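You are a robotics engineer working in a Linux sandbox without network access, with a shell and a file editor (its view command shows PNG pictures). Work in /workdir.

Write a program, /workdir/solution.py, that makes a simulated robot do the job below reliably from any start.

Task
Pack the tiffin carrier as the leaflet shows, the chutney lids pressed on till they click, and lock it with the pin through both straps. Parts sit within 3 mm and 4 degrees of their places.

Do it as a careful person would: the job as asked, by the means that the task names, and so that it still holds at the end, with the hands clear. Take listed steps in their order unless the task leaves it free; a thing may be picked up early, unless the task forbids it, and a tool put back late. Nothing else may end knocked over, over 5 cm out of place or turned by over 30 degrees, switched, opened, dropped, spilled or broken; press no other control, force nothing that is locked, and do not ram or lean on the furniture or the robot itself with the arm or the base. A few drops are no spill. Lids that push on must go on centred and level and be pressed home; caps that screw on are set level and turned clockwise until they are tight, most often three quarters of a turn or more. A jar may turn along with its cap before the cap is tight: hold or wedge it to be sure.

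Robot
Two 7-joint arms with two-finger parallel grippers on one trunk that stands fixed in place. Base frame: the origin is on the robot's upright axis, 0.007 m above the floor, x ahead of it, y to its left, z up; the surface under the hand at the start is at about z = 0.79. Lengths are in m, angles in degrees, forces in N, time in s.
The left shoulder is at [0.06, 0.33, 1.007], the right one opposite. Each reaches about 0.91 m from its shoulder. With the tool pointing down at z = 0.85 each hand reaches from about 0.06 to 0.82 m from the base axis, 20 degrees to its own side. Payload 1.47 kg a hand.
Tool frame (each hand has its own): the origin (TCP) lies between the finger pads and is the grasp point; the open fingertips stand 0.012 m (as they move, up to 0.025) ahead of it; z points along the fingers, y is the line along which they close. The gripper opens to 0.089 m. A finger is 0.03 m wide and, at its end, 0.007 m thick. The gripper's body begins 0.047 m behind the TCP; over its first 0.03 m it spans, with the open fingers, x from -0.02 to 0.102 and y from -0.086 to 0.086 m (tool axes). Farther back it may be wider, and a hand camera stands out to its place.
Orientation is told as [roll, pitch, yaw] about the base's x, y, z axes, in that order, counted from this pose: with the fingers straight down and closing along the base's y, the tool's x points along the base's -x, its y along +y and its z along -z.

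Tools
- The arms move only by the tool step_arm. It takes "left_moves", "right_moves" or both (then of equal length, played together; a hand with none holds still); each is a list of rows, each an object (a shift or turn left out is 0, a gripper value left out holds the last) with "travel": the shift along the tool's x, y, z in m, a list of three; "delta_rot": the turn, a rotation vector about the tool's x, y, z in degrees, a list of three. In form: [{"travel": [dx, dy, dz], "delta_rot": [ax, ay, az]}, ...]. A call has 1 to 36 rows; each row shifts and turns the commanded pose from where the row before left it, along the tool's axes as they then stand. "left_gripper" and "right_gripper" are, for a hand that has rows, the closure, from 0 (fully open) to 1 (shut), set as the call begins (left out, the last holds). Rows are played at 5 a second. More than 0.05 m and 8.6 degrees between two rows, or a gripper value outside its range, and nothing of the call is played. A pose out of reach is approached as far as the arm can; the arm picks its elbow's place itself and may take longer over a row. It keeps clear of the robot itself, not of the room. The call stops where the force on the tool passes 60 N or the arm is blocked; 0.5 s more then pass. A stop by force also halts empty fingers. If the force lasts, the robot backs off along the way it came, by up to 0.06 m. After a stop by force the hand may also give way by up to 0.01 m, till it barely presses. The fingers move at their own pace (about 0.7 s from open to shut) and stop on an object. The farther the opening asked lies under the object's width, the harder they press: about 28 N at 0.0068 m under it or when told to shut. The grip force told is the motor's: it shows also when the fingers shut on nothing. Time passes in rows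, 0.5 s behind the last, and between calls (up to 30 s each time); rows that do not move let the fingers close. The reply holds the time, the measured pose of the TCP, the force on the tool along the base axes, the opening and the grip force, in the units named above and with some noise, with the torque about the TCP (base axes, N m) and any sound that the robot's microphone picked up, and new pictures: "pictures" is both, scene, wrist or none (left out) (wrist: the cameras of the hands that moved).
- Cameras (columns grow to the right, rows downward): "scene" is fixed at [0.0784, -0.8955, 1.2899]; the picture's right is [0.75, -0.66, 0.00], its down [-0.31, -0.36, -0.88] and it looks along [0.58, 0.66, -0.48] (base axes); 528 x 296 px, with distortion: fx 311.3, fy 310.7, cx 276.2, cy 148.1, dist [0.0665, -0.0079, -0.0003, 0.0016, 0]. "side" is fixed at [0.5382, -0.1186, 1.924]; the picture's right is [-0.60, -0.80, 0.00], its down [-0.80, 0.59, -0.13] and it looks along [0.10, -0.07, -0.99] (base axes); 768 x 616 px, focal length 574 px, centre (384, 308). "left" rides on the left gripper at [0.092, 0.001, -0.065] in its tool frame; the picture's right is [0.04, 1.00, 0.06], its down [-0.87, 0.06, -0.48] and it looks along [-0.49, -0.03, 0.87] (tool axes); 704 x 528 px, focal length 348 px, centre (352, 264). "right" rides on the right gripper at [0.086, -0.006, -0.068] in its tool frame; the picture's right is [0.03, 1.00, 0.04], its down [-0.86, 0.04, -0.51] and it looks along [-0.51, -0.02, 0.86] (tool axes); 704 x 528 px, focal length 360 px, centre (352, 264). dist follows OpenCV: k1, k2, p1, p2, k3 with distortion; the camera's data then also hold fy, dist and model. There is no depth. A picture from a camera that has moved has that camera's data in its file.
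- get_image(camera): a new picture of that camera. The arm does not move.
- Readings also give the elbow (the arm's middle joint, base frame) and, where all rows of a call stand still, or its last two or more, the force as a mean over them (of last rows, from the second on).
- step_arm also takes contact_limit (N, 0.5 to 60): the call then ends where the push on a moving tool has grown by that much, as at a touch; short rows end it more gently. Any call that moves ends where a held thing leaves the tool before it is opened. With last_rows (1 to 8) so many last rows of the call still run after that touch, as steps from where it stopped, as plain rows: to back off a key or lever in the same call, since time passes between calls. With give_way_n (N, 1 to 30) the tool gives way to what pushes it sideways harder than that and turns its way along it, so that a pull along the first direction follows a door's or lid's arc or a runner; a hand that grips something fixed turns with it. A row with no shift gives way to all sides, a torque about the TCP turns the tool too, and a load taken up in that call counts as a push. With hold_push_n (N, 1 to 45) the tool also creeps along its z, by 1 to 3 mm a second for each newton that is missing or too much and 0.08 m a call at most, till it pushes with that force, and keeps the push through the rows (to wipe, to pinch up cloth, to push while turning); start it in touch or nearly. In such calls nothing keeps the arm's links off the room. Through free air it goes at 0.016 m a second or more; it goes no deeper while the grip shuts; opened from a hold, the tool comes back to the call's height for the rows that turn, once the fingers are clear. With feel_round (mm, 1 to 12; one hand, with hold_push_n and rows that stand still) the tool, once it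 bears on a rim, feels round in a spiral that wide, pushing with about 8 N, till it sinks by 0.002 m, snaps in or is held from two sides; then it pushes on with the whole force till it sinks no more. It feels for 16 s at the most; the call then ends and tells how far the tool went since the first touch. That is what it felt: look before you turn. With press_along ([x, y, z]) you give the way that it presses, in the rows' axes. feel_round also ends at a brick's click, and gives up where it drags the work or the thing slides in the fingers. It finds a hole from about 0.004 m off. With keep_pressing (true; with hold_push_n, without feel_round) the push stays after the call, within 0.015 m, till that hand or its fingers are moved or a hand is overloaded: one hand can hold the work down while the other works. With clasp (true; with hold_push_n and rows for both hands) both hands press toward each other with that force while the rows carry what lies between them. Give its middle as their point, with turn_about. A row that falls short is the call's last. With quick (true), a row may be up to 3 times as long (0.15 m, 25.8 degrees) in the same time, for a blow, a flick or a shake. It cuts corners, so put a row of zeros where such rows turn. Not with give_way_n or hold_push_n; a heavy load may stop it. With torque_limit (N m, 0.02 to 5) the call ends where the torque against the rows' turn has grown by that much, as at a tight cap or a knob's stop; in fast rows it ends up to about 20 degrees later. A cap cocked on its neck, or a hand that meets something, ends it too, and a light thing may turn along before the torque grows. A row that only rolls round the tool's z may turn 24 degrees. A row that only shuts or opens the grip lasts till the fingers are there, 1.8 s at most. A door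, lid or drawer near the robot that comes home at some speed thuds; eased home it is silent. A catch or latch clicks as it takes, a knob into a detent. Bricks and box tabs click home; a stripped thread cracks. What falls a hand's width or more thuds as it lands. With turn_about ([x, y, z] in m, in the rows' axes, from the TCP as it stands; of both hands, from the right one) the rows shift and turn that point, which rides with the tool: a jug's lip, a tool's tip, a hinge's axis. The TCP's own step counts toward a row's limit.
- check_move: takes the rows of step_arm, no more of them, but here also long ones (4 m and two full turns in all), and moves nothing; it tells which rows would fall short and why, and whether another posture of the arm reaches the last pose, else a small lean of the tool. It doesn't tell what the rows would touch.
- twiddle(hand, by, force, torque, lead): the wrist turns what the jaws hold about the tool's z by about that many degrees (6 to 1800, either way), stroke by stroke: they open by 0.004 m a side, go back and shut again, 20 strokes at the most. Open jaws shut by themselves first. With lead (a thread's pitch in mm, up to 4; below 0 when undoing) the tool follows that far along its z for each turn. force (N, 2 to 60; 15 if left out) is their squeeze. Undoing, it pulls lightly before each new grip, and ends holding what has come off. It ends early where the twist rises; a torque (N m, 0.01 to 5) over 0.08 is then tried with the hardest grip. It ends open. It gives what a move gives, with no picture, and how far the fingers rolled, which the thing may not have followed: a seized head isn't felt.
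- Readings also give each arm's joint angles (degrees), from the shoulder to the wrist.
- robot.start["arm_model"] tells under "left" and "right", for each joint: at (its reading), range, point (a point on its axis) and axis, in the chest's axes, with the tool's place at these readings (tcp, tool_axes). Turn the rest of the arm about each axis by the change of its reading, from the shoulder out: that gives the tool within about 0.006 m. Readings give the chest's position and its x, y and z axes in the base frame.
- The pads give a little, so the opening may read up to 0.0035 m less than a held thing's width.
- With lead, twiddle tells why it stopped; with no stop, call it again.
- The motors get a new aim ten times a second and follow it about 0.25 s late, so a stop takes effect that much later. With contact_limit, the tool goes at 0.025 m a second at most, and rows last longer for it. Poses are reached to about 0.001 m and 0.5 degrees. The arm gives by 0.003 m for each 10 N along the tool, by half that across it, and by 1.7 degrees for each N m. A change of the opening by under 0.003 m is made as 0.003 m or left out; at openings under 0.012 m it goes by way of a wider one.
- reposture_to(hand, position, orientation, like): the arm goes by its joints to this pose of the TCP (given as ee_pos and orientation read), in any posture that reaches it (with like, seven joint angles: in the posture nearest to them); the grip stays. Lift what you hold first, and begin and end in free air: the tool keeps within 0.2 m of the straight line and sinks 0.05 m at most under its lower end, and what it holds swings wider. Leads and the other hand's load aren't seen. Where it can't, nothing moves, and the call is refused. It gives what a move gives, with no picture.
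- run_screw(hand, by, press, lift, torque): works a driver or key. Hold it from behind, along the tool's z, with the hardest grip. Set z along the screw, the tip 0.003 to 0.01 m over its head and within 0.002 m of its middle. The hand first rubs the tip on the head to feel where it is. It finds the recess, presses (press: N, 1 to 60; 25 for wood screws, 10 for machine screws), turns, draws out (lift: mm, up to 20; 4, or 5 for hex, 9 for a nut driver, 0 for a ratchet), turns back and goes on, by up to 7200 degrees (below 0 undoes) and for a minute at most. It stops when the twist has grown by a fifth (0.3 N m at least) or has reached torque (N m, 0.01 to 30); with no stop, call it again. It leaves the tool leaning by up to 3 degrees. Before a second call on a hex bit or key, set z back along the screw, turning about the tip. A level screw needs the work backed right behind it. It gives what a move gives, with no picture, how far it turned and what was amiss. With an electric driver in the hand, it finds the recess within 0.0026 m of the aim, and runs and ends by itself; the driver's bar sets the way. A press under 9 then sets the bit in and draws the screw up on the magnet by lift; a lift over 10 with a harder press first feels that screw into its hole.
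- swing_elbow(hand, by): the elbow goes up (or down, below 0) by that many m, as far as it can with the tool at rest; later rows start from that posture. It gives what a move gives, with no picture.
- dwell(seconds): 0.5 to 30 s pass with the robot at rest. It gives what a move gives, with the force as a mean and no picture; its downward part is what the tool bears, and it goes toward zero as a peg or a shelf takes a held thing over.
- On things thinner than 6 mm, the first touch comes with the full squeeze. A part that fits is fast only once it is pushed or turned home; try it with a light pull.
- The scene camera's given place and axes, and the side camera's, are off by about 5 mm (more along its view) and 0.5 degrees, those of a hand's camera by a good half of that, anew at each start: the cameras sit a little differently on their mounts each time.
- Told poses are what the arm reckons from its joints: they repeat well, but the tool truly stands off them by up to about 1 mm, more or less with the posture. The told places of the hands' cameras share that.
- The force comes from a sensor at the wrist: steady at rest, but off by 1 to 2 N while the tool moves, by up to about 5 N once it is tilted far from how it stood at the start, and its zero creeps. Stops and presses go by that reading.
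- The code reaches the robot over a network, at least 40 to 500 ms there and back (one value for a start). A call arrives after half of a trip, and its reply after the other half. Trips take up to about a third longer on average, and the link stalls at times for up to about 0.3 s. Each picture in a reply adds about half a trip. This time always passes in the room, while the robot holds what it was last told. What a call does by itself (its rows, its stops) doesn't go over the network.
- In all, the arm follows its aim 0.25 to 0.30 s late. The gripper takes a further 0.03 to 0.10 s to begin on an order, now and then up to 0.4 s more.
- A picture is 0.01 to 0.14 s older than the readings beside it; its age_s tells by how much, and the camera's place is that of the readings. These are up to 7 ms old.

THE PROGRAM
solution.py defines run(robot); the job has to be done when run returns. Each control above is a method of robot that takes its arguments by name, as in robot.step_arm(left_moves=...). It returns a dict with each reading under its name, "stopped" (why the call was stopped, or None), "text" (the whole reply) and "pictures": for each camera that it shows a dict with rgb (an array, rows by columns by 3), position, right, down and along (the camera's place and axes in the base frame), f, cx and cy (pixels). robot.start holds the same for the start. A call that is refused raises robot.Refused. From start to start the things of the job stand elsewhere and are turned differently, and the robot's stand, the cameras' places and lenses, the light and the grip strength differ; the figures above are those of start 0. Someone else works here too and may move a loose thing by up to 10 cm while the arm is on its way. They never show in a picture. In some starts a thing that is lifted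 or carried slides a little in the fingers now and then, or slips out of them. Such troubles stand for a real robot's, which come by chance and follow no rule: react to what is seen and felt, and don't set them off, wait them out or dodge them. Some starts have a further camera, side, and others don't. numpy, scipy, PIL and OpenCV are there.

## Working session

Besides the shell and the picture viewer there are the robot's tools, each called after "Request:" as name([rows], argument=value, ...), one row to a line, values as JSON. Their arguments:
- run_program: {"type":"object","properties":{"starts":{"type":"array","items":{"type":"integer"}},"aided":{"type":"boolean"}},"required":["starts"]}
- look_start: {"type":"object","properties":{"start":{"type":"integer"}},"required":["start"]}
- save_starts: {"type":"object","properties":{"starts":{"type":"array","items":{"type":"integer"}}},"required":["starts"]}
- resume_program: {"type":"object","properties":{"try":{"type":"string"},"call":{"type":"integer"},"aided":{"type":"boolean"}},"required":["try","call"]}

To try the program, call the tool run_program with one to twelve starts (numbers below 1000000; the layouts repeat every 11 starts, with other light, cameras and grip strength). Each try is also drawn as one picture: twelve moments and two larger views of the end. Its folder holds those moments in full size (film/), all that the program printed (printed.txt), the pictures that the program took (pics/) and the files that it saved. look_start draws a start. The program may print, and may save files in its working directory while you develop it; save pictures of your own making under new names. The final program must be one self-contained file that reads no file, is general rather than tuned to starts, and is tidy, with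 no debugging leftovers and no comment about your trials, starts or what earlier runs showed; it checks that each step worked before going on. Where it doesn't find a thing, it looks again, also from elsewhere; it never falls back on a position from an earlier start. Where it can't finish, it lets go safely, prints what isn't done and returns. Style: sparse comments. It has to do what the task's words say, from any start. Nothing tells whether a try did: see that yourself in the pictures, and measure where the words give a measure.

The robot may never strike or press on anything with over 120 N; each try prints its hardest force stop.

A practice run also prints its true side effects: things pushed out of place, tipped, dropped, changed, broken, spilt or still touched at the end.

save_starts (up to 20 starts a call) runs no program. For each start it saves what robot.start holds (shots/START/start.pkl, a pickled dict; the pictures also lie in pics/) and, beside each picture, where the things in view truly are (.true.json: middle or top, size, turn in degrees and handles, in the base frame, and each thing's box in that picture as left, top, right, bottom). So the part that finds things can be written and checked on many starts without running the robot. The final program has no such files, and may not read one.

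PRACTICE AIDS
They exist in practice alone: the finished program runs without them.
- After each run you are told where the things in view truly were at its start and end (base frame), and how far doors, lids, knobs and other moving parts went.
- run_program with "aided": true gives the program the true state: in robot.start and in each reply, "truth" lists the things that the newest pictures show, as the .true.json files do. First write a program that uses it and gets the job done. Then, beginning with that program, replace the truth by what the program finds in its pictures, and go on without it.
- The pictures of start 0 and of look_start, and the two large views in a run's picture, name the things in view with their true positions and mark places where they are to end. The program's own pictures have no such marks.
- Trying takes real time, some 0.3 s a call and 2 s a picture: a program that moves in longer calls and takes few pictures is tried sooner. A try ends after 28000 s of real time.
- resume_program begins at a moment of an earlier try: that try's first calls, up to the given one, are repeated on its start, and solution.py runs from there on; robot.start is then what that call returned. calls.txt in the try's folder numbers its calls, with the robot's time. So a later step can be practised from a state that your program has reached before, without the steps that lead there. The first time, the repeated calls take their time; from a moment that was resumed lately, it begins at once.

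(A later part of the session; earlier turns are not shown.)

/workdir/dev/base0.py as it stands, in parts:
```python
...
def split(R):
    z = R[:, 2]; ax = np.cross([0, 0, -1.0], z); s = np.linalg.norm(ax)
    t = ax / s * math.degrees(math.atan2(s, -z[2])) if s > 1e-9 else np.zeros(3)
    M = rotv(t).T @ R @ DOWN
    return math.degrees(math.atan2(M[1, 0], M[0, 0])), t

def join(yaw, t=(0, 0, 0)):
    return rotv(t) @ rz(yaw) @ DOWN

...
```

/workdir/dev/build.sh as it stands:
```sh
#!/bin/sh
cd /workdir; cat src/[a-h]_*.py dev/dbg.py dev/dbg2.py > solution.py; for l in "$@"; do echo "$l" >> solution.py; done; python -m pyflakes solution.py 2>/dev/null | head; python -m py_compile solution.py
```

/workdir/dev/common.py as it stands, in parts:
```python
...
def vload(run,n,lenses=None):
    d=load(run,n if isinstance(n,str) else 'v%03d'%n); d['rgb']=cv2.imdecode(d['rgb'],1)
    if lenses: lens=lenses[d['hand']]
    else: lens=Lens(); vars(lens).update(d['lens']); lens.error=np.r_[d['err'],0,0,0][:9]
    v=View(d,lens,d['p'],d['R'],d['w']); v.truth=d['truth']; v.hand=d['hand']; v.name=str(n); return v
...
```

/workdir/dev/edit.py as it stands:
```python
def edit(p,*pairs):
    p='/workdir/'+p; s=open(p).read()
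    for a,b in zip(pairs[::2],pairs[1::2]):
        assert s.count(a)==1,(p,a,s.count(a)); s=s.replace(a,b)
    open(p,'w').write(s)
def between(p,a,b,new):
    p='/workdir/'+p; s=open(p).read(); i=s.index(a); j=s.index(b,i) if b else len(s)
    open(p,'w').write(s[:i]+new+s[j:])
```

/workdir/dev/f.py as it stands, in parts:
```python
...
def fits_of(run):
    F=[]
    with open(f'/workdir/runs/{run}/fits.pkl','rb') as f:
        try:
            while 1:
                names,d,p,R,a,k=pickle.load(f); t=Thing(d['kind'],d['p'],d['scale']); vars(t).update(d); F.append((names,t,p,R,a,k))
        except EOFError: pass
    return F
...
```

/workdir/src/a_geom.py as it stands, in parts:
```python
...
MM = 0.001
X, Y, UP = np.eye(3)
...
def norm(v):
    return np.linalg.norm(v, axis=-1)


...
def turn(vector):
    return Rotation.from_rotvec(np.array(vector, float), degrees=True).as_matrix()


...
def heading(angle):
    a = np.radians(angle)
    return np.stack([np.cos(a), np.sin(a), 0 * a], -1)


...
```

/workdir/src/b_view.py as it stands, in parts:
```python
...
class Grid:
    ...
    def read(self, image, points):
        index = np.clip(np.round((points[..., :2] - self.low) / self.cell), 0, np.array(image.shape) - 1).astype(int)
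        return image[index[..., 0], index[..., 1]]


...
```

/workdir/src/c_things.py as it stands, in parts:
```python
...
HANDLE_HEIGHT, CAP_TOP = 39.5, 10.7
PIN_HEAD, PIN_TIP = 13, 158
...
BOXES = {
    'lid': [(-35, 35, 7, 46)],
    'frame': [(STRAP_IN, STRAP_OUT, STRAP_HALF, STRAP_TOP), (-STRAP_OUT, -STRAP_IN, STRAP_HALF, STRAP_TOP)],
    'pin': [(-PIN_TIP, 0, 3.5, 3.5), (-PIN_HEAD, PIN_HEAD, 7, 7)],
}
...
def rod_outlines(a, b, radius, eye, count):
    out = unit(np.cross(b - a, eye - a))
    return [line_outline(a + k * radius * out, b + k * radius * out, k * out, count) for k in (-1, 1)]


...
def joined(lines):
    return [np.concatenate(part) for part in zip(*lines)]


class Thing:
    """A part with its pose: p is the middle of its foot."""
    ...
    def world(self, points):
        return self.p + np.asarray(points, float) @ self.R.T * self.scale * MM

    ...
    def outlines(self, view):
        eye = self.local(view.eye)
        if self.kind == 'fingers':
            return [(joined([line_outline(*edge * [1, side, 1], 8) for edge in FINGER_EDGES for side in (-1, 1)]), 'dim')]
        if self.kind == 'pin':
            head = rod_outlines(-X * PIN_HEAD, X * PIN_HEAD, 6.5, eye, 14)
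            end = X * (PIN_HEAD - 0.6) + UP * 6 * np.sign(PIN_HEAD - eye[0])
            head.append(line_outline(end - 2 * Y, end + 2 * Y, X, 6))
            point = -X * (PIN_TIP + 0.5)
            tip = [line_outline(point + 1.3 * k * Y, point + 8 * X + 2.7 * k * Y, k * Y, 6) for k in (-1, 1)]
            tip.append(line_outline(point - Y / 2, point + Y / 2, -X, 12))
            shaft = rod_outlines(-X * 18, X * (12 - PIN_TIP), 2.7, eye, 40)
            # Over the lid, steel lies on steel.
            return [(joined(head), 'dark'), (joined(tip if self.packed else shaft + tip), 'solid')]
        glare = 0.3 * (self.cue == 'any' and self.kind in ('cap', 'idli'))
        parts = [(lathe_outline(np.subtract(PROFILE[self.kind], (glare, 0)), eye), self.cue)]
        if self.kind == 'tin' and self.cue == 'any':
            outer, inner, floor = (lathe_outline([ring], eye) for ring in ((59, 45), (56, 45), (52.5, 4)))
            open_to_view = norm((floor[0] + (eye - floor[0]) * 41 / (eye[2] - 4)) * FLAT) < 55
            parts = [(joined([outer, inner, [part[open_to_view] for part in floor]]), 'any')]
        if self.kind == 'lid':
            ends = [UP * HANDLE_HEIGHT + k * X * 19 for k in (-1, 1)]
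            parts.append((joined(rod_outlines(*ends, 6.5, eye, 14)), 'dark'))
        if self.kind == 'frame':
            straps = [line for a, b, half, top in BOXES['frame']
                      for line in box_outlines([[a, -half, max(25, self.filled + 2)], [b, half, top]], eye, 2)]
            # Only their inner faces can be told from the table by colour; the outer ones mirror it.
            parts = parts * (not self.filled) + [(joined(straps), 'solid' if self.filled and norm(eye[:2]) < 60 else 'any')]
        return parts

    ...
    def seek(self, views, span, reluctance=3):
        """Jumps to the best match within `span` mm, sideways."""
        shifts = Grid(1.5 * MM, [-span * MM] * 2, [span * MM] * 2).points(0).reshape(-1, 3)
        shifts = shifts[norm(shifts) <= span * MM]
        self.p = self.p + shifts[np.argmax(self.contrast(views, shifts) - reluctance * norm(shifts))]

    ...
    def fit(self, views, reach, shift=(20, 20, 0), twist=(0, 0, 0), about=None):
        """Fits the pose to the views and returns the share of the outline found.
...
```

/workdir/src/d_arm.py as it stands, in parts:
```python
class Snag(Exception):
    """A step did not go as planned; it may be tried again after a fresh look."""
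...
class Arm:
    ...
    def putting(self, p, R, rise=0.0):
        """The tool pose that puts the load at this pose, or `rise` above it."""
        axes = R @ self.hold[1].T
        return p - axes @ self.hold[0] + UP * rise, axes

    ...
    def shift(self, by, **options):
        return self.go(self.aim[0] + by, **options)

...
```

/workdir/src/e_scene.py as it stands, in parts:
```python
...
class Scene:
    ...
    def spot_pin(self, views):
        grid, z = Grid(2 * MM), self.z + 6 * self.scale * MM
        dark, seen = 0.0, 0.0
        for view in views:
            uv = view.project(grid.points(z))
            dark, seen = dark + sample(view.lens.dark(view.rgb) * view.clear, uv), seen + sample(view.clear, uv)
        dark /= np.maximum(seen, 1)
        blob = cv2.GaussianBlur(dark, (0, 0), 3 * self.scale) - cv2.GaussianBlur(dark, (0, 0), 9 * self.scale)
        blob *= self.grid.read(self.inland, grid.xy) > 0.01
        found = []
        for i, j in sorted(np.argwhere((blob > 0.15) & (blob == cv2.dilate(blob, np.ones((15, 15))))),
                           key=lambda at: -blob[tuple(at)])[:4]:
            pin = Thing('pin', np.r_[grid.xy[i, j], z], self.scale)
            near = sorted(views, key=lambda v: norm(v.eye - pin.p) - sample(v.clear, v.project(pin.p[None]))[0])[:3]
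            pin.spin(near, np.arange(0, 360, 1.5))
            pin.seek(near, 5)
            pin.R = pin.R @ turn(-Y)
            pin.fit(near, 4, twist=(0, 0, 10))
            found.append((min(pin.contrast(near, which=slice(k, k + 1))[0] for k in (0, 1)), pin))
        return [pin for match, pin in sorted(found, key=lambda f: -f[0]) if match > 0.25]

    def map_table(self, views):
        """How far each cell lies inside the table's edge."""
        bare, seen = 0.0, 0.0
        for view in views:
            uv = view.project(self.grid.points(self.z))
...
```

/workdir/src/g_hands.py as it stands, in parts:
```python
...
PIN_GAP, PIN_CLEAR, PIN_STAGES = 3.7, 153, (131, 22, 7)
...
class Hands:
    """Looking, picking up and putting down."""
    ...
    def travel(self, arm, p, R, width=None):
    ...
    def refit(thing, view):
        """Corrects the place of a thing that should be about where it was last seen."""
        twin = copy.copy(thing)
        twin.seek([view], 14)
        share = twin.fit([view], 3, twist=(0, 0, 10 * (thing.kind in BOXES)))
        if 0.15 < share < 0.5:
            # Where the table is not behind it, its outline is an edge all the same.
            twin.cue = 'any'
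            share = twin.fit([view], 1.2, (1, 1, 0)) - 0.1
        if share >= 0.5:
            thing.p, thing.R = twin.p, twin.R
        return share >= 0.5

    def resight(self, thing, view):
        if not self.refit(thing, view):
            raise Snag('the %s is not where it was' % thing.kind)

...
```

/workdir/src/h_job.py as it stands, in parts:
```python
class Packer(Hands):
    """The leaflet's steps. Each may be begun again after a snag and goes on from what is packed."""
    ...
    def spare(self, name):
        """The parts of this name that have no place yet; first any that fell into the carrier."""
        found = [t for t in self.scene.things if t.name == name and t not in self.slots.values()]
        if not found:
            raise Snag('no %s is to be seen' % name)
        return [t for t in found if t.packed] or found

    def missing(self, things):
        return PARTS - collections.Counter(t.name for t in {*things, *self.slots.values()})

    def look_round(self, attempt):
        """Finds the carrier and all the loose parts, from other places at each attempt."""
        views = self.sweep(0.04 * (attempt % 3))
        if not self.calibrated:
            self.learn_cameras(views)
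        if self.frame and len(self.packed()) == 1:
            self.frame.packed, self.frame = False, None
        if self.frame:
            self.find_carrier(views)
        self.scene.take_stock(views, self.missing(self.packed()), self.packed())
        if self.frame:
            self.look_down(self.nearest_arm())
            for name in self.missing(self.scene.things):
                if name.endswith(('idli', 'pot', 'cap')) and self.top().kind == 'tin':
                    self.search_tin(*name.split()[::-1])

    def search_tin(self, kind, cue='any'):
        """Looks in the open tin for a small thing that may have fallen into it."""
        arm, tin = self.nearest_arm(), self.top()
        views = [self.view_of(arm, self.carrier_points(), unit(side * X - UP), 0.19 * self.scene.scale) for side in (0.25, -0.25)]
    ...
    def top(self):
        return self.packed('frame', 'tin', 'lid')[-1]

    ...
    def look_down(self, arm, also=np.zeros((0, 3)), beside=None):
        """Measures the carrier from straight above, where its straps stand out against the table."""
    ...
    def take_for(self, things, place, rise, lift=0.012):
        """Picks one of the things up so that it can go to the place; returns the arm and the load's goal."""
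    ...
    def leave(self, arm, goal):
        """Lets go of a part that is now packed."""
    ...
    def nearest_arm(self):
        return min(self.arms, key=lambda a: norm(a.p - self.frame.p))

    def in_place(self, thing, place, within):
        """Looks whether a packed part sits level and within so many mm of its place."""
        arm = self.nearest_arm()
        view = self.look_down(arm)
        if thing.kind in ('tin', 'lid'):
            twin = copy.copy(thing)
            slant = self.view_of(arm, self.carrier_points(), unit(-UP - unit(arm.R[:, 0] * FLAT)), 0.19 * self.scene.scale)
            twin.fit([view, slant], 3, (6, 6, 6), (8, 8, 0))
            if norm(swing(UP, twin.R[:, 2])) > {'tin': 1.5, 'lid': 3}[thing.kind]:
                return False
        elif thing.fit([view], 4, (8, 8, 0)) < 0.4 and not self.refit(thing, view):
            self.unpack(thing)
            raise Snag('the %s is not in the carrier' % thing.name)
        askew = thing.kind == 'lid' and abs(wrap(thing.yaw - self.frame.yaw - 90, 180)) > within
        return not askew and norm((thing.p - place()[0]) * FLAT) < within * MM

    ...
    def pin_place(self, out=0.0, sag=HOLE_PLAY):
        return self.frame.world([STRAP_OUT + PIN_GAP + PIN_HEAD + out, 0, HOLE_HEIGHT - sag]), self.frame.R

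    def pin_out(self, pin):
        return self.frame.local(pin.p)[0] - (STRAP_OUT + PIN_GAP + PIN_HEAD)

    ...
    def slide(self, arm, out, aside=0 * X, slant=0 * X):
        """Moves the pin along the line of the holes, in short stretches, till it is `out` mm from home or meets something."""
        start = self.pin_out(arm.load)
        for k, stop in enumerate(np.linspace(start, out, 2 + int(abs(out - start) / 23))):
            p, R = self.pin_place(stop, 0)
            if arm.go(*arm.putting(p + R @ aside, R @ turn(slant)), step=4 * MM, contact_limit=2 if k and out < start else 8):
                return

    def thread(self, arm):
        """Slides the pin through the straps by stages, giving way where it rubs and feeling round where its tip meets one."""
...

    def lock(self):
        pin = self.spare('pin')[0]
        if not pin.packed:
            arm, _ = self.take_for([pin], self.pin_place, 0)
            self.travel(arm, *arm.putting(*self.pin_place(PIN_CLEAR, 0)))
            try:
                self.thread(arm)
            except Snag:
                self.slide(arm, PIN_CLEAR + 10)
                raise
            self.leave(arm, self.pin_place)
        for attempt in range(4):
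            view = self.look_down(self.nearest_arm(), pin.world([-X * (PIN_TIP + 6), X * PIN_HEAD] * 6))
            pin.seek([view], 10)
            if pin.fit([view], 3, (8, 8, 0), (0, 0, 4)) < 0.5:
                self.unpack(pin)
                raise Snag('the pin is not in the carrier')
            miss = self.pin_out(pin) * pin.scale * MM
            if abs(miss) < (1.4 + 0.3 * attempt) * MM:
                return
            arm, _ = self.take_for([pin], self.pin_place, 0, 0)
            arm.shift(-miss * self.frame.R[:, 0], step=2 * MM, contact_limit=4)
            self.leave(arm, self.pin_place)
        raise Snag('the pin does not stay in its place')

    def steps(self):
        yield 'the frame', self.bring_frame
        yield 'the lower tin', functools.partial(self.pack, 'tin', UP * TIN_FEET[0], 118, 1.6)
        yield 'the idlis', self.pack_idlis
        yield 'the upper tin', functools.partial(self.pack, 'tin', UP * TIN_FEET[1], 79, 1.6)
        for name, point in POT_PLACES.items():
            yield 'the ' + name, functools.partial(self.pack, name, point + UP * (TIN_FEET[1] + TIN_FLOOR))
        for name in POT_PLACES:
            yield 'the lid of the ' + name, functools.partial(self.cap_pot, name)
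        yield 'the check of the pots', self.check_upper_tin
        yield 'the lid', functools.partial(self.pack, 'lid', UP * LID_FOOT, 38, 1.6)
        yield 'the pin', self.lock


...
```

```bash
cd /workdir && cat > /tmp/e.py <<'EOF'
exec(open('/workdir/dev/edit.py').read())
edit('src/c_things.py', """            ends = [UP * HANDLE_HEIGHT + k * X * 19 for k in (-1, 1)]
            parts.append((joined(rod_outlines(*ends, 6.5, eye, 14)), 'dark'))
""", """            # On the carrier, the tins lie behind its near edge.
            rim = [part[(parts[0][0][2] @ eye < 59) | (not self.packed)] for part in parts[0][0]]
            ends = [UP * HANDLE_HEIGHT + k * X * 19 for k in (-1, 1)]
            parts = [(rim, self.cue), (joined(rod_outlines(*ends, 6.5, eye, 14)), 'dark')]
""")
between('src/g_hands.py', "        twin = copy.copy(thing)\n        twin.seek([view], 14)", "    def resight", """        found = []
        for span in (3, 14):
            twin = copy.copy(thing)
            twin.seek([view], span)
            share = twin.fit([view], 3, twist=(0, 0, 10 * (thing.kind in BOXES)))
            if 0.15 < share < 0.5:
                # Where the table is not behind it, its outline is an edge all the same.
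                twin.cue = 'any'
                share = min(twin.fit([view], 1.2, (1, 1, 0)) - 0.1, 0.5)
            found.append((share, twin))
        share, twin = max(found, key=lambda f: f[0])
        if share >= 0.5:
            thing.p, thing.R = twin.p, twin.R
        return share >= 0.5

""")
EOF
cat dev/edit.py; python /tmp/e.py; sed -n '/def refit/,/def pick/p' src/g_hands.py
```

```text
def edit(p,*pairs):
    p='/workdir/'+p; s=open(p).read()
    for a,b in zip(pairs[::2],pairs[1::2]):
        assert s.count(a)==1,(p,a,s.count(a)); s=s.replace(a,b)
    open(p,'w').write(s)
def between(p,a,b,new):
    p='/workdir/'+p; s=open(p).read(); i=s.index(a); j=s.index(b,i) if b else len(s)
    open(p,'w').write(s[:i]+new+s[j:])
    def refit(thing, view):
        """Corrects the place of a thing that should be about where it was last seen."""
        found = []
        for span in (3, 14):
            twin = copy.copy(thing)
            twin.seek([view], span)
            share = twin.fit([view], 3, twist=(0, 0, 10 * (thing.kind in BOXES)))
            if 0.15 < share < 0.5:
                # Where the table is not behind it, its outline is an edge all the same.
                twin.cue = 'any'
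                share = min(twin.fit([view], 1.2, (1, 1, 0)) - 0.1, 0.5)
            found.append((share, twin))
        share, twin = max(found, key=lambda f: f[0])
        if share >= 0.5:
            thing.p, thing.R = twin.p, twin.R
        return share >= 0.5

    def resight(self, thing, view):
        if not self.refit(thing, view):
            raise Snag('the %s is not where it was' % thing.kind)

    def pick(self, thing, plan, lift=0.012):
```

```bash
cd /workdir && cat > /tmp/t13.py <<'EOF'
exec(open('/workdir/dev/f.py').read().split("if __name__")[0])
def old(thing,view):
    twin = copy.copy(thing); twin.seek([view], 14)
    share = twin.fit([view], 3, twist=(0, 0, 10 * (thing.kind in BOXES)))
    if 0.15 < share < 0.5:
        twin.cue = 'any'; share = twin.fit([view], 1.2, (1, 1, 0)) - 0.1
    if share >= 0.5: thing.p, thing.R = twin.p, twin.R
    return share >= 0.5
rng=np.random.default_rng(0); res=collections.defaultdict(lambda: np.zeros((2,3),int))
for d in sorted(glob.glob('/workdir/runs/'+sys.argv[1])):
    run=d.split('/')[-1]
    for names,t,p,R,a,k in fits_of(run):
        if len(names)==1 and a==(3,) and 'twist' in k:
            v=vload(run,names[0])
            if copy.copy(t).fit([v],1.2)<.6: continue
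            for off in (1.5,8,20,35):
                sh=heading(rng.uniform(0,360))*off*MM
                for i,f in enumerate((old,Hands.refit)):
                    w=copy.copy(t); w.p=t.p+sh; ok=f(w,v)
                    res[(t.kind,t.cue,t.packed,off)][i,0 if not ok else 1 if norm(w.p-t.p)<2*MM else 2]+=1
for k in sorted({k[:3] for k in res}): print(k,*['| %g: %s>%s'%(o,*['/'.join(map(str,r)) for r in res[k+(o,)]]) for o in (1.5,8,20,35)])
EOF
time python /tmp/t13.py '019_*'
```

```text
('cap', 'any', True) | 1.5: 0/7/0>0/7/0 | 8: 0/7/0>0/7/0 | 20: 3/0/4>3/0/4 | 35: 4/0/3>4/0/3
('cap', 'solid', False) | 1.5: 0/22/0>0/22/0 | 8: 0/22/0>0/22/0 | 20: 0/22/0>0/22/0 | 35: 22/0/0>22/0/0
('frame', 'solid', False) | 1.5: 0/12/0>0/12/0 | 8: 0/12/0>0/12/0 | 20: 9/0/3>9/0/3 | 35: 12/0/0>12/0/0
('frame', 'solid', True) | 1.5: 0/11/0>0/11/0 | 8: 0/11/0>0/11/0 | 20: 9/0/2>9/0/2 | 35: 11/0/0>11/0/0
('idli', 'any', True) | 1.5: 0/10/0>0/10/0 | 8: 0/10/0>0/10/0 | 20: 7/0/3>7/0/3 | 35: 8/0/2>8/0/2
('idli', 'on leaf', False) | 1.5: 0/32/0>0/32/0 | 8: 0/32/0>0/32/0 | 20: 13/19/0>12/19/1 | 35: 32/0/0>32/0/0
('lid', 'solid', False) | 1.5: 0/17/0>0/17/0 | 8: 0/17/0>0/17/0 | 20: 8/9/0>8/9/0 | 35: 14/3/0>14/3/0
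('lid', 'solid', True) | 1.5: 0/32/0>0/32/0 | 8: 0/32/0>0/32/0 | 20: 3/29/0>2/30/0 | 35: 24/8/0>23/9/0
('pin', 'solid', False) | 1.5: 0/22/0>0/22/0 | 8: 0/22/0>0/22/0 | 20: 6/0/16>6/0/16 | 35: 17/0/5>17/0/5
('pin', 'solid', True) | 1.5: 0/6/0>0/6/0 | 8: 0/6/0>0/6/0 | 20: 4/0/2>4/0/2 | 35: 4/0/2>4/0/2
('pot', 'green', False) | 1.5: 0/12/0>0/12/0 | 8: 0/12/0>0/12/0 | 20: 1/11/0>1/11/0 | 35: 12/0/0>12/0/0
('pot', 'green', True) | 1.5: 0/1/0>0/1/0 | 8: 0/1/0>0/1/0 | 20: 0/1/0>0/1/0 | 35: 1/0/0>1/0/0
('pot', 'red', False) | 1.5: 0/11/0>0/11/0 | 8: 0/11/0>0/11/0 | 20: 0/11/0>0/11/0 | 35: 11/0/0>11/0/0
('tin', 'solid', False) | 1.5: 0/30/0>0/30/0 | 8: 0/30/0>0/30/0 | 20: 0/30/0>0/30/0 | 35: 27/3/0>26/4/0
('tin', 'solid', True) | 1.5: 0/52/0>0/52/0 | 8: 0/52/0>0/52/0 | 20: 12/38/2>9/41/2 | 35: 48/4/0>48/4/0
real	0m36.934s
user	0m36.375s
sys	0m0.239s
```

```bash
cd /workdir && cat > /tmp/e.py <<'EOF'
exec(open('/workdir/dev/edit.py').read())
between('src/h_job.py', "    def lock(self):", "    def steps(self):", '''    def sight_pin(self, pin, farthest):
        """Looks for the pin in the straps, up to so many mm from home; tells whether it is there."""
        ends = [self.pin_place(out)[0] for out in (-PIN_TIP - 6, farthest + PIN_HEAD)]
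        view, found = self.look_down(self.nearest_arm(), np.array(ends * 6)), []
        for out, yaw in itertools.product(np.arange(-4, farthest + 12, 4), (0, -1.2, 1.2)):
            twin = copy.copy(pin)
            twin.p, twin.R, twin.packed = self.pin_place(out)[0], turn(UP * yaw) @ self.frame.R, True
            found.append((twin.fit([view], 3, (8, 8, 0), (0, 0, 4)), twin))
        share, twin = max(found, key=lambda f: f[0])
        pin.p, pin.R, pin.packed = twin.p, twin.R, share > 0.45
        return pin.packed

    def lock(self):
        pin = self.spare('pin')[0]
        if not pin.packed:
            arm, _ = self.take_for([pin], self.pin_place, 0)
            self.travel(arm, *arm.putting(*self.pin_place(PIN_CLEAR, 0)))
            try:
                self.thread(arm)
            except Snag:
                self.slide(arm, PIN_CLEAR + 10)
                raise
            self.leave(arm, self.pin_place)
        for attempt in range(4):
            if not self.sight_pin(pin, self.pin_out(pin)):
                raise Snag('the pin is not in the carrier')
            miss = self.pin_out(pin) * pin.scale * MM
            if abs(miss) < (1.4 + 0.3 * attempt) * MM:
                return
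            arm, _ = self.take_for([pin], self.pin_place, 0, 0)
            if miss > 6 * MM:
                self.thread(arm)
            else:
                arm.shift(-miss * self.frame.R[:, 0], step=2 * MM, contact_limit=4)
            self.leave(arm, self.pin_place)
        raise Snag('the pin does not stay in its place')

''')
edit('src/h_job.py', """            for name in self.missing(self.scene.things):
                if name.endswith(('idli', 'pot', 'cap')) and self.top().kind == 'tin':
                    self.search_tin(*name.split()[::-1])
""", """            for name in self.missing(self.scene.things):
                if name.endswith(('idli', 'pot', 'cap')) and self.top().kind == 'tin':
                    self.search_tin(*name.split()[::-1])
                if name == 'pin' and self.top().kind == 'lid':
                    pin = Thing('pin', self.frame.p, self.scene.scale)
                    self.scene.things += [pin] * self.sight_pin(pin, 40)
""", "> {'tin': 1.5, 'lid': 3}[thing.kind]", "> {'tin': 1.7, 'lid': 2.5}[thing.kind]")
EOF
python /tmp/e.py; cat > /tmp/t14.py <<'EOF'
exec(open('/workdir/dev/f.py').read().split("if __name__")[0])
for d in sorted(glob.glob('/workdir/runs/01[789]*')):
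    run=d.split('/')[-1]; F=fits_of(run); out=[]
    for i,(names,t,p,R,a,k) in enumerate(F):
        if t.kind=='pin' and a==(3,(8,8,0),(0,0,4)):
            v=vload(run,names[0]); T={u['name']:u for u in v.truth}; f=T['tiffin frame']
            job=Packer.__new__(Packer); job.frame=Thing('frame',np.r_[f['centre'][:2],t.p[2]-95.8*t.scale*MM],t.scale,f['yaw']); job.look_down=lambda *a:v; job.nearest_arm=lambda:0
            w=copy.copy(t); ok=job.sight_pin(w,40); u=T['locking pin']
            out.append('%.2f:%.1f(%.1f)'%(copy.copy(w).fit([v],1.2),(w.world([-72.5,0,0])-u['centre'])@w.R[:,0]*1e3,(w.p-t.p)@w.R[:,0]*1e3))
    print(run[9:],*out,end=' | ')
EOF
python /tmp/t14.py
```

```text
22 | 23 0.98:0.5(-0.0) | 24 0.98:-0.3(-0.0) | 25 0.97:-0.2(-0.0) | 26 | 27 1.00:-0.6(-0.0) | 28 0.97:-0.4(-0.0) | 29 0.97:0.1(-0.0) | 30 0.97:-0.7(-0.0) | 31 0.95:0.4(-0.0) | 32 0.90:-1.6(-0.0) 0.97:-0.5(-0.0) | 26 0.97:0.3(-0.0) | 33 0.66:-0.3(-0.0) | 34 0.97:-0.6(-0.0) | 35 0.97:-1.1(-0.0) | 36 0.83:0.3(0.0) 0.88:-0.0(-0.0) | 37 0.95:0.7(-0.0) | 38 0.95:-0.7(-0.0) | 39 0.97:-0.1(-0.0) | 40 1.00:0.3(-0.0) | 41 0.97:0.5(-0.0) | 42 1.00:0.5(-0.0) | 43 0.95:0.2(-0.0) | 44 0.79:0.0(-0.0) | 45 0.93:0.3(-0.0) 0.97:0.4(-8.4) | 46 0.93:-0.5(-0.0) 0.97:0.3(-0.0) | 47 0.97:-1.1(-0.0) | 48 0.78:-0.1(-0.0) | 49 1.00:-1.0(-0.0) | 50 1.00:-0.1(-0.0) | 51 1.00:-0.1(-0.0) | 52 1.00:-0.3(-0.0) | 53 0.97:-0.2(-0.0) 0.93:0.7(-0.0) | 54 1.00:0.8(-0.0) | 
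```

```bash
cd /workdir && dev/build.sh "MOST_SNAGS = 8"
```

```text
(no output)
```

Request:
run_program(starts=[55,56,57,58,59,60,61,62,63,64,65,66], aided=true)

```text
start 55: the program ran to its end; ended at 860 s after 392 calls; force stops 0; side effects: none; picture: runs/020_start55/film.png
truly, at the start (base frame, m): tiffin frame middle [0.745, -0.217, 0.861], turned -119.0 degrees; tiffin tin middle [0.858, -0.017, 0.819], turned 169.0 degrees; tiffin tin middle [0.539, -0.267, 0.819], turned 173.0 degrees; idli middle [0.719, 0.178, 0.807], turned -27.0 degrees; idli middle [0.656, 0.229, 0.807], turned 150.0 degrees; idli middle [0.652, 0.135, 0.807], turned -97.0 degrees; mint chutney pot middle [0.585, -0.477, 0.805], turned 160.0 degrees; tomato chutney pot middle [0.541, -0.573, 0.805], turned -157.0 degrees; tiffin lid middle [0.568, -0.071, 0.82], turned -87.0 degrees; locking pin middle [0.699, -0.501, 0.797], turned -118.0 degrees; chutney pot lid middle [0.469, -0.426, 0.797], turned 149.0 degrees; chutney pot lid middle [0.433, -0.568, 0.797], turned 149.0 degrees; washing-up liquid middle [0.604, -0.716, 0.911], turned 122.0 degrees; steel idli dish middle [0.69, 0.183, 0.802], turned 175.0 degrees
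truly, at the end (base frame, m): tiffin frame middle [0.601, -0.01, 0.861], turned -90.0 degrees; tiffin tin middle [0.6, -0.01, 0.825], turned 166.0 degrees; tiffin tin middle [0.601, -0.011, 0.877], turned -166.0 degrees; idli middle [0.583, 0.021, 0.813], turned 113.0 degrees; idli middle [0.636, -0.01, 0.813], turned 27.0 degrees; idli middle [0.581, -0.042, 0.813], turned -92.0 degrees; mint chutney pot middle [0.568, -0.01, 0.868], turned 160.0 degrees; tomato chutney pot middle [0.636, -0.01, 0.868], turned -147.0 degrees; tiffin lid middle [0.601, -0.01, 0.931], turned -90.0 degrees; locking pin middle [0.602, -0.02, 0.914], turned -90.0 degrees; chutney pot lid middle [0.636, -0.01, 0.881], turned 149.0 degrees; chutney pot lid middle [0.568, -0.01, 0.881], turned 148.0 degrees
Snag: the frame is not where it was
The carrier is packed and locked.

start 56: the program ran to its end; ended at 763 s after 370 calls; force stops 0; side effects: none; picture: runs/020_start56/film.png
truly, at the start (base frame, m): tiffin frame middle [0.718, -0.253, 0.763], turned -99.0 degrees; tiffin tin middle [0.583, -0.081, 0.73], turned -175.0 degrees; tiffin tin middle [0.576, -0.277, 0.73], turned -156.0 degrees; idli middle [0.753, 0.147, 0.721], turned 19.0 degrees; idli middle [0.676, 0.145, 0.721], turned -106.0 degrees; idli middle [0.704, 0.089, 0.721], turned 9.0 degrees; mint chutney pot middle [0.56, -0.548, 0.72], turned 138.0 degrees; tomato chutney pot middle [0.583, -0.438, 0.72], turned 146.0 degrees; tiffin lid middle [0.762, -0.034, 0.731], turned -87.0 degrees; locking pin middle [0.673, -0.476, 0.713], turned -105.0 degrees; chutney pot lid middle [0.526, -0.411, 0.713], turned 167.0 degrees; chutney pot lid middle [0.494, -0.481, 0.713], turned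 163.0 degrees; steel idli dish middle [0.717, 0.129, 0.717], turned -178.0 degrees
truly, at the end (base frame, m): tiffin frame middle [0.61, 0.001, 0.763], turned -90.0 degrees; tiffin tin middle [0.61, 0.001, 0.775], turned -123.0 degrees; tiffin tin middle [0.61, 0.0, 0.735], turned -56.0 degrees; idli middle [0.597, -0.023, 0.726], turned -110.0 degrees; idli middle [0.596, 0.025, 0.726], turned -135.0 degrees; idli middle [0.638, 0.0, 0.726], turned 103.0 degrees; mint chutney pot middle [0.585, 0.001, 0.768], turned -172.0 degrees; tomato chutney pot middle [0.637, 0.002, 0.768], turned 171.0 degrees; tiffin lid middle [0.611, 0.001, 0.816], turned -90.0 degrees; locking pin middle [0.61, -0.008, 0.803], turned -90.0 degrees; chutney pot lid middle [0.637, 0.002, 0.778], turned 126.0 degrees; chutney pot lid middle [0.585, 0.001, 0.778], turned 155.0 degrees
The carrier is packed and locked.

start 57: the program ran to its end; ended at 933 s after 425 calls; force stops 0; side effects: none; picture: runs/020_start57/film.png
truly, at the start (base frame, m): tiffin frame middle [0.733, 0.103, 0.753], turned -94.0 degrees; tiffin tin middle [0.679, 0.257, 0.719], turned -177.0 degrees; tiffin tin middle [0.591, 0.018, 0.719], turned -178.0 degrees; idli middle [0.59, 0.466, 0.71], turned 164.0 degrees; idli middle [0.522, 0.495, 0.71], turned 107.0 degrees; idli middle [0.542, 0.437, 0.71], turned 75.0 degrees; mint chutney pot middle [0.721, -0.067, 0.709], turned -162.0 degrees; tomato chutney pot middle [0.704, -0.192, 0.709], turned -152.0 degrees; tiffin lid middle [0.55, 0.173, 0.72], turned -38.0 degrees; locking pin middle [0.811, -0.101, 0.702], turned -96.0 degrees; chutney pot lid middle [0.637, -0.116, 0.702], turned 174.0 degrees; chutney pot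 lid middle [0.634, -0.214, 0.702], turned -148.0 degrees
truly, at the end (base frame, m): tiffin frame middle [0.6, -0.001, 0.752], turned -90.0 degrees; tiffin tin middle [0.601, 0.0, 0.724], turned 92.0 degrees; tiffin tin middle [0.601, 0.0, 0.764], turned -179.0 degrees; idli middle [0.587, 0.024, 0.715], turned -62.0 degrees; idli middle [0.587, -0.025, 0.715], turned -164.0 degrees; idli middle [0.629, -0.001, 0.715], turned -170.0 degrees; mint chutney pot middle [0.574, -0.001, 0.758], turned -12.0 degrees; tomato chutney pot middle [0.627, -0.001, 0.758], turned -172.0 degrees; tiffin lid middle [0.601, -0.001, 0.807], turned -91.0 degrees; locking pin middle [0.601, -0.01, 0.794], turned -91.0 degrees; chutney pot lid middle [0.627, -0.001, 0.768], turned 15.0 degrees; chutney pot lid middle [0.574, -0.001, 0.768], turned -148.0 degrees
Snag: the idli slipped in the fingers
The carrier is packed and locked.

start 58: the program ran to its end; ended at 986 s after 441 calls; force stops 0; side effects: none; picture: runs/020_start58/film.png
truly, at the start (base frame, m): tiffin frame middle [0.71, -0.216, 0.847], turned -95.0 degrees; tiffin tin middle [0.563, -0.045, 0.807], turned 160.0 degrees; tiffin tin middle [0.75, -0.053, 0.807], turned 155.0 degrees; idli middle [0.686, 0.21, 0.797], turned 124.0 degrees; idli middle [0.625, 0.262, 0.797], turned -81.0 degrees; idli middle [0.622, 0.19, 0.797], turned 80.0 degrees; mint chutney pot middle [0.595, -0.439, 0.795], turned 145.0 degrees; tomato chutney pot middle [0.551, -0.563, 0.795], turned -160.0 degrees; tiffin lid middle [0.516, -0.23, 0.808], turned -67.0 degrees; locking pin middle [0.708, -0.471, 0.787], turned -145.0 degrees; chutney pot lid middle [0.484, -0.359, 0.787], turned -161.0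 degrees; chutney pot lid middle [0.463, -0.476, 0.787], turned 139.0 degrees; steel idli dish middle [0.649, 0.211, 0.792], turned 172.0 degrees
truly, at the end (base frame, m): tiffin frame middle [0.59, 0.0, 0.847], turned -90.0 degrees; tiffin tin middle [0.591, 0.0, 0.861], turned 159.0 degrees; tiffin tin middle [0.591, 0.001, 0.813], turned 167.0 degrees; idli middle [0.574, 0.03, 0.802], turned -136.0 degrees; idli middle [0.625, 0.001, 0.802], turned 166.0 degrees; idli middle [0.575, -0.027, 0.802], turned -90.0 degrees; mint chutney pot middle [0.56, 0.001, 0.853], turned -155.0 degrees; tomato chutney pot middle [0.623, 0.0, 0.853], turned -81.0 degrees; tiffin lid middle [0.59, 0.0, 0.911], turned -90.0 degrees; locking pin middle [0.589, -0.009, 0.896], turned -90.0 degrees; chutney pot lid middle [0.623, 0.0, 0.865], turned 158.0 degrees; chutney pot lid middle [0.56, 0.001, 0.865], turned 136.0 degrees
Snag: the pot is not where it was
The carrier is packed and locked.

start 59: the program ran to its end; ended at 820 s after 385 calls; force stops 0; side effects: none; picture: runs/020_start59/film.png
truly, at the start (base frame, m): tiffin frame middle [0.753, -0.176, 0.769], turned -128.0 degrees; tiffin tin middle [0.592, -0.011, 0.733], turned 169.0 degrees; tiffin tin middle [0.575, -0.238, 0.733], turned -175.0 degrees; idli middle [0.773, 0.207, 0.723], turned 17.0 degrees; idli middle [0.684, 0.241, 0.723], turned 97.0 degrees; idli middle [0.705, 0.183, 0.723], turned -104.0 degrees; mint chutney pot middle [0.61, -0.404, 0.722], turned 178.0 degrees; tomato chutney pot middle [0.627, -0.473, 0.722], turned 167.0 degrees; tiffin lid middle [0.76, 0.014, 0.734], turned -72.0 degrees; locking pin middle [0.725, -0.43, 0.714], turned -58.0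 degrees; chutney pot lid middle [0.477, -0.396, 0.714], turned 169.0 degrees; chutney pot lid middle [0.527, -0.483, 0.714], turned 166.0 degrees; cream cleaner middle [0.485, -0.674, 0.813], turned 62.0 degrees; steel idli dish middle [0.723, 0.214, 0.719], turned -166.0 degrees
truly, at the end (base frame, m): tiffin frame middle [0.592, 0.0, 0.769], turned -90.0 degrees; tiffin tin middle [0.591, 0.0, 0.782], turned 100.0 degrees; tiffin tin middle [0.592, -0.001, 0.738], turned -112.0 degrees; idli middle [0.576, -0.026, 0.728], turned -98.0 degrees; idli middle [0.577, 0.025, 0.728], turned 84.0 degrees; idli middle [0.622, -0.001, 0.728], turned -25.0 degrees; mint chutney pot middle [0.563, 0.0, 0.775], turned 168.0 degrees; tomato chutney pot middle [0.62, 0.0, 0.775], turned -134.0 degrees; tiffin lid middle [0.592, 0.0, 0.828], turned -90.0 degrees; locking pin middle [0.591, -0.009, 0.813], turned -90.0 degrees; chutney pot lid middle [0.62, 0.0, 0.786], turned -131.0 degrees; chutney pot lid middle [0.563, 0.0, 0.786], turned 165.0 degrees
Snag: the frame is not where it was
The carrier is packed and locked.

start 60: the program ran to its end; ended at 1153 s after 479 calls; force stops 0; side effects: none; picture: runs/020_start60/film.png
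truly, at the start (base frame, m): tiffin frame middle [0.741, -0.159, 0.762], turned -117.0 degrees; tiffin tin middle [0.612, 0.008, 0.729], turned 159.0 degrees; tiffin tin middle [0.604, -0.183, 0.729], turned -160.0 degrees; idli middle [0.756, 0.255, 0.72], turned 164.0 degrees; idli middle [0.69, 0.275, 0.72], turned 163.0 degrees; idli middle [0.683, 0.215, 0.72], turned 13.0 degrees; mint chutney pot middle [0.663, -0.266, 0.718], turned -179.0 degrees; tomato chutney pot middle [0.637, -0.416, 0.718], turned 178.0 degrees; tiffin lid middle [0.82, 0.052, 0.729], turned -102.0 degrees; locking pin middle [0.789, -0.339, 0.711], turned -124.0 degrees; chutney pot lid middle [0.609, -0.311, 0.711], turned 144.0 degrees; chutney pot lid middle [0.552, -0.423, 0.711], turned 157.0 degrees; steel idli dish middle [0.711, 0.241, 0.716], turned -179.0 degrees; washing-up liquid middle [0.964, 0.115, 0.815], turned -148.0 degrees
truly, at the end (base frame, m): tiffin frame middle [0.61, 0.0, 0.762], turned -90.0 degrees; tiffin tin middle [0.611, 0.0, 0.774], turned 160.0 degrees; tiffin tin middle [0.61, -0.001, 0.733], turned -17.0 degrees; idli middle [0.597, -0.025, 0.724], turned 32.0 degrees; idli middle [0.597, 0.023, 0.724], turned 170.0 degrees; idli middle [0.638, 0.0, 0.724], turned 133.0 degrees; mint chutney pot middle [0.584, 0.0, 0.767], turned 141.0 degrees; tomato chutney pot middle [0.637, 0.001, 0.767], turned 168.0 degrees; tiffin lid middle [0.611, 0.0, 0.816], turned -90.0 degrees; locking pin middle [0.61, -0.009, 0.803], turned -89.0 degrees; chutney pot lid middle [0.637, 0.001, 0.777], turned 144.0 degrees; chutney pot lid middle [0.584, 0.0, 0.777], turned 159.0 degrees
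Snag: the tin slipped in the fingers
Snag: the idli slipped in the fingers
Snag: the cap is not where it was
The carrier is packed and locked.

start 61: the program ran to its end; ended at 898 s after 421 calls; force stops 0; side effects: none; picture: runs/020_start61/film.png
truly, at the start (base frame, m): tiffin frame middle [0.755, -0.191, 0.753], turned -112.0 degrees; tiffin tin middle [0.596, 0.001, 0.72], turned 178.0 degrees; tiffin tin middle [0.57, -0.218, 0.72], turned -179.0 degrees; idli middle [0.692, 0.197, 0.711], turned 54.0 degrees; idli middle [0.643, 0.234, 0.711], turned 10.0 degrees; idli middle [0.612, 0.185, 0.711], turned 51.0 degrees; mint chutney pot middle [0.592, -0.476, 0.71], turned 156.0 degrees; tomato chutney pot middle [0.609, -0.349, 0.71], turned -174.0 degrees; tiffin lid middle [0.758, 0.026, 0.721], turned -88.0 degrees; locking pin middle [0.746, -0.346, 0.703], turned -117.0 degrees; chutney pot lid middle [0.504, -0.377, 0.703], turned 165.0 degrees; chutney pot lid middle [0.5, -0.483, 0.703], turned 150.0 degrees; steel idli dish middle [0.652, 0.2, 0.707], turned 160.0 degrees
truly, at the end (base frame, m): tiffin frame middle [0.593, 0.001, 0.753], turned -90.0 degrees; tiffin tin middle [0.592, 0.001, 0.765], turned 99.0 degrees; tiffin tin middle [0.593, 0.0, 0.725], turned -168.0 degrees; idli middle [0.578, 0.024, 0.716], turned 174.0 degrees; idli middle [0.579, -0.024, 0.716], turned -35.0 degrees; idli middle [0.62, 0.0, 0.716], turned -158.0 degrees; mint chutney pot middle [0.566, 0.001, 0.758], turned 156.0 degrees; tomato chutney pot middle [0.618, 0.001, 0.758], turned -174.0 degrees; tiffin lid middle [0.593, 0.001, 0.806], turned -90.0 degrees; locking pin middle [0.593, -0.009, 0.793], turned -90.0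 degrees; chutney pot lid middle [0.618, 0.001, 0.768], turned 125.0 degrees; chutney pot lid middle [0.566, 0.001, 0.768], turned 149.0 degrees
Snag: the frame is not where it was
The carrier is packed and locked.

start 62: the program ran to its end; ended at 871 s after 370 calls; force stops 0; side effects: none; picture: runs/020_start62/film.png
truly, at the start (base frame, m): tiffin frame middle [0.767, -0.07, 0.815], turned -79.0 degrees; tiffin tin middle [0.74, 0.128, 0.78], turned -171.0 degrees; tiffin tin middle [0.604, -0.125, 0.78], turned -162.0 degrees; idli middle [0.683, 0.372, 0.771], turned 49.0 degrees; idli middle [0.64, 0.415, 0.771], turned -89.0 degrees; idli middle [0.62, 0.35, 0.771], turned 86.0 degrees; mint chutney pot middle [0.647, -0.303, 0.769], turned 175.0 degrees; tomato chutney pot middle [0.636, -0.237, 0.769], turned -175.0 degrees; tiffin lid middle [0.559, 0.03, 0.781], turned -95.0 degrees; locking pin middle [0.728, -0.267, 0.762], turned -62.0 degrees; chutney pot lid middle [0.536, -0.251, 0.762], turned -169.0 degrees; chutney pot lid middle [0.646, -0.368, 0.762], turned 149.0 degrees
truly, at the end (base frame, m): tiffin frame middle [0.572, 0.019, 0.815], turned -90.0 degrees; tiffin tin middle [0.572, 0.019, 0.828], turned -172.0 degrees; tiffin tin middle [0.571, 0.018, 0.785], turned -173.0 degrees; idli middle [0.557, 0.044, 0.776], turned -176.0 degrees; idli middle [0.556, -0.008, 0.776], turned 55.0 degrees; idli middle [0.6, 0.018, 0.776], turned -139.0 degrees; mint chutney pot middle [0.543, 0.019, 0.821], turned 114.0 degrees; tomato chutney pot middle [0.599, 0.018, 0.821], turned -126.0 degrees; tiffin lid middle [0.572, 0.019, 0.872], turned -90.0 degrees; locking pin middle [0.572, 0.009, 0.858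], turned -90.0 degrees; chutney pot lid middle [0.599, 0.018, 0.831], turned -169.0 degrees; chutney pot lid middle [0.543, 0.019, 0.831], turned 148.0 degrees
The carrier is packed and locked.

start 63: the program ran to its end; ended at 953 s after 468 calls; force stops 0; side effects: none; picture: runs/020_start63/film.png
truly, at the start (base frame, m): tiffin frame middle [0.778, -0.014, 0.864], turned -102.0 degrees; tiffin tin middle [0.574, 0.039, 0.823], turned 174.0 degrees; tiffin tin middle [0.593, -0.124, 0.823], turned -160.0 degrees; idli middle [0.617, 0.376, 0.812], turned 39.0 degrees; idli middle [0.556, 0.449, 0.812], turned -40.0 degrees; idli middle [0.541, 0.373, 0.812], turned 152.0 degrees; mint chutney pot middle [0.649, -0.372, 0.811], turned -175.0 degrees; tomato chutney pot middle [0.659, -0.26, 0.811], turned -178.0 degrees; tiffin lid middle [0.736, 0.177, 0.824], turned -56.0 degrees; locking pin middle [0.775, -0.273, 0.802], turned -126.0 degrees; chutney pot lid middle [0.541, -0.259, 0.803], turned 164.0 degrees; chutney pot lid middle [0.554, -0.4, 0.803], turned -164.0 degrees
truly, at the end (base frame, m): tiffin frame middle [0.55, 0.04, 0.864], turned -89.0 degrees; tiffin tin middle [0.55, 0.041, 0.878], turned 158.0 degrees; tiffin tin middle [0.549, 0.041, 0.829], turned -170.0 degrees; idli middle [0.533, 0.069, 0.818], turned 179.0 degrees; idli middle [0.583, 0.041, 0.818], turned -140.0 degrees; idli middle [0.533, 0.01, 0.818], turned -15.0 degrees; mint chutney pot middle [0.517, 0.041, 0.87], turned -175.0 degrees; tomato chutney pot middle [0.583, 0.041, 0.87], turned 153.0 degrees; tiffin lid middle [0.549, 0.04, 0.929], turned -90.0 degrees; locking pin middle [0.55, 0.03, 0.914], turned -89.0 degrees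; chutney pot lid middle [0.583, 0.041, 0.883], turned 166.0 degrees; chutney pot lid middle [0.517, 0.041, 0.883], turned -163.0 degrees
Snag: the idli slipped in the fingers
Snag: the cap slipped in the fingers
The carrier is packed and locked.

start 64: the program ran to its end; ended at 909 s after 411 calls; force stops 0; side effects: none; picture: runs/020_start64/film.png
truly, at the start (base frame, m): tiffin frame middle [0.751, -0.21, 0.774], turned -88.0 degrees; tiffin tin middle [0.573, -0.045, 0.738], turned 165.0 degrees; tiffin tin middle [0.555, -0.228, 0.738], turned 153.0 degrees; idli middle [0.795, 0.188, 0.728], turned -155.0 degrees; idli middle [0.735, 0.226, 0.728], turned 47.0 degrees; idli middle [0.737, 0.135, 0.728], turned -96.0 degrees; mint chutney pot middle [0.576, -0.515, 0.727], turned 178.0 degrees; tomato chutney pot middle [0.493, -0.339, 0.727], turned 149.0 degrees; tiffin lid middle [0.774, -0.037, 0.739], turned -84.0 degrees; locking pin middle [0.713, -0.412, 0.719], turned -101.0 degrees; chutney pot lid middle [0.593, -0.394, 0.72], turned -149.0 degrees; chutney pot lid middle [0.495, -0.47, 0.72], turned 129.0 degrees; steel tumbler middle [0.588, 0.165, 0.761], turned -79.0 degrees; washing-up liquid middle [0.413, -0.685, 0.821], turned -56.0 degrees; steel idli dish middle [0.75, 0.176, 0.724], turned 170.0 degrees
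truly, at the end (base frame, m): tiffin frame middle [0.582, -0.059, 0.774], turned -89.0 degrees; tiffin tin middle [0.582, -0.06, 0.787], turned 175.0 degrees; tiffin tin middle [0.582, -0.06, 0.743], turned -155.0 degrees; idli middle [0.567, -0.086, 0.733], turned 90.0 degrees; idli middle [0.566, -0.034, 0.733], turned 73.0 degrees; idli middle [0.614, -0.06, 0.733], turned 15.0 degrees; mint chutney pot middle [0.553, -0.06, 0.78], turned 168.0 degrees; tomato chutney pot middle [0.61, -0.059, 0.78], turned 159.0 degrees; tiffin lid middle [0.582, -0.06, 0.833], turned -90.0 degrees; locking pin middle [0.582, -0.067, 0.818], turned -89.0 degrees; chutney pot lid middle [0.61, -0.059, 0.791], turned -149.0 degrees; chutney pot lid middle [0.553, -0.06, 0.791], turned 129.0 degrees
The carrier is packed and locked.

start 65: the program ran to its end; ended at 770 s after 340 calls; force stops 0; side effects: none; picture: runs/020_start65/film.png
truly, at the start (base frame, m): tiffin frame middle [0.734, -0.198, 0.753], turned -102.0 degrees; tiffin tin middle [0.578, -0.077, 0.716], turned 156.0 degrees; tiffin tin middle [0.571, -0.25, 0.716], turned -173.0 degrees; idli middle [0.716, 0.253, 0.706], turned -74.0 degrees; idli middle [0.656, 0.265, 0.706], turned -41.0 degrees; idli middle [0.64, 0.199, 0.706], turned -3.0 degrees; mint chutney pot middle [0.641, -0.371, 0.704], turned 148.0 degrees; tomato chutney pot middle [0.616, -0.472, 0.704], turned 158.0 degrees; tiffin lid middle [0.746, -0.004, 0.717], turned -60.0 degrees; locking pin middle [0.727, -0.406, 0.697], turned -73.0 degrees; chutney pot lid middle [0.514, -0.345, 0.697], turned 151.0 degrees; chutney pot lid middle [0.494, -0.445, 0.697], turned 150.0 degrees; steel idli dish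 middle [0.677, 0.226, 0.702], turned 179.0 degrees
truly, at the end (base frame, m): tiffin frame middle [0.59, 0.001, 0.753], turned -89.0 degrees; tiffin tin middle [0.589, 0.001, 0.767], turned 126.0 degrees; tiffin tin middle [0.589, 0.0, 0.721], turned -43.0 degrees; idli middle [0.573, -0.027, 0.711], turned -127.0 degrees; idli middle [0.573, 0.029, 0.711], turned -50.0 degrees; idli middle [0.62, 0.001, 0.711], turned 132.0 degrees; mint chutney pot middle [0.559, 0.002, 0.759], turned 129.0 degrees; tomato chutney pot middle [0.62, 0.001, 0.759], turned 149.0 degrees; tiffin lid middle [0.746, -0.004, 0.717], turned -60.0 degrees; locking pin middle [0.727, -0.406, 0.697], turned -73.0 degrees; chutney pot lid middle [0.62, 0.001, 0.771], turned 103.0 degrees; chutney pot lid middle [0.559, 0.002, 0.771], turned 151.0 degrees
Snag: the idli is not where it was
Snag: the right arm does not reach
Snag: the right arm does not reach
Snag: the right arm does not reach
Snag: the right arm does not reach
Snag: the right arm does not reach
Snag: the right arm does not reach
Snag: the right arm does not reach
The hands could not be taken clear: the right arm does not reach
Not done: the lid of the green pot, the check of the pots, the lid, the pin

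start 66: the program ran to its end; ended at 991 s after 436 calls; force stops 0; side effects: none; picture: runs/020_start66/film.png
truly, at the start (base frame, m): tiffin frame middle [0.745, -0.217, 0.861], turned -119.0 degrees; tiffin tin middle [0.858, -0.017, 0.819], turned 169.0 degrees; tiffin tin middle [0.539, -0.267, 0.819], turned 173.0 degrees; idli middle [0.719, 0.178, 0.807], turned -27.0 degrees; idli middle [0.656, 0.229, 0.807], turned 150.0 degrees; idli middle [0.652, 0.135, 0.807], turned -97.0 degrees; mint chutney pot middle [0.585, -0.477, 0.805], turned 160.0 degrees; tomato chutney pot middle [0.541, -0.573, 0.805], turned -157.0 degrees; tiffin lid middle [0.568, -0.071, 0.82], turned -87.0 degrees; locking pin middle [0.699, -0.501, 0.797], turned -118.0 degrees; chutney pot lid middle [0.469, -0.426, 0.797], turned 149.0 degrees; chutney pot lid middle [0.433, -0.568, 0.797], turned 149.0 degrees; steel idli dish middle [0.69, 0.183, 0.802], turned 175.0 degrees
truly, at the end (base frame, m): tiffin frame middle [0.6, -0.011, 0.861], turned -90.0 degrees; tiffin tin middle [0.6, -0.011, 0.825], turned 165.0 degrees; tiffin tin middle [0.599, -0.01, 0.877], turned -165.0 degrees; idli middle [0.582, 0.02, 0.813], turned 108.0 degrees; idli middle [0.635, -0.011, 0.813], turned 24.0 degrees; idli middle [0.581, -0.042, 0.813], turned -92.0 degrees; mint chutney pot middle [0.564, -0.009, 0.868], turned 161.0 degrees; tomato chutney pot middle [0.634, -0.009, 0.868], turned -157.0 degrees; tiffin lid middle [0.599, -0.011, 0.931], turned -90.0 degrees; locking pin middle [0.6, -0.022, 0.914], turned -90.0 degrees; chutney pot lid middle [0.634, -0.009, 0.881], turned 149.0 degrees; chutney pot lid middle [0.564, -0.009, 0.881],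 turned -161.0 degrees
Snag: the idli slipped in the fingers
The carrier is packed and locked.
```

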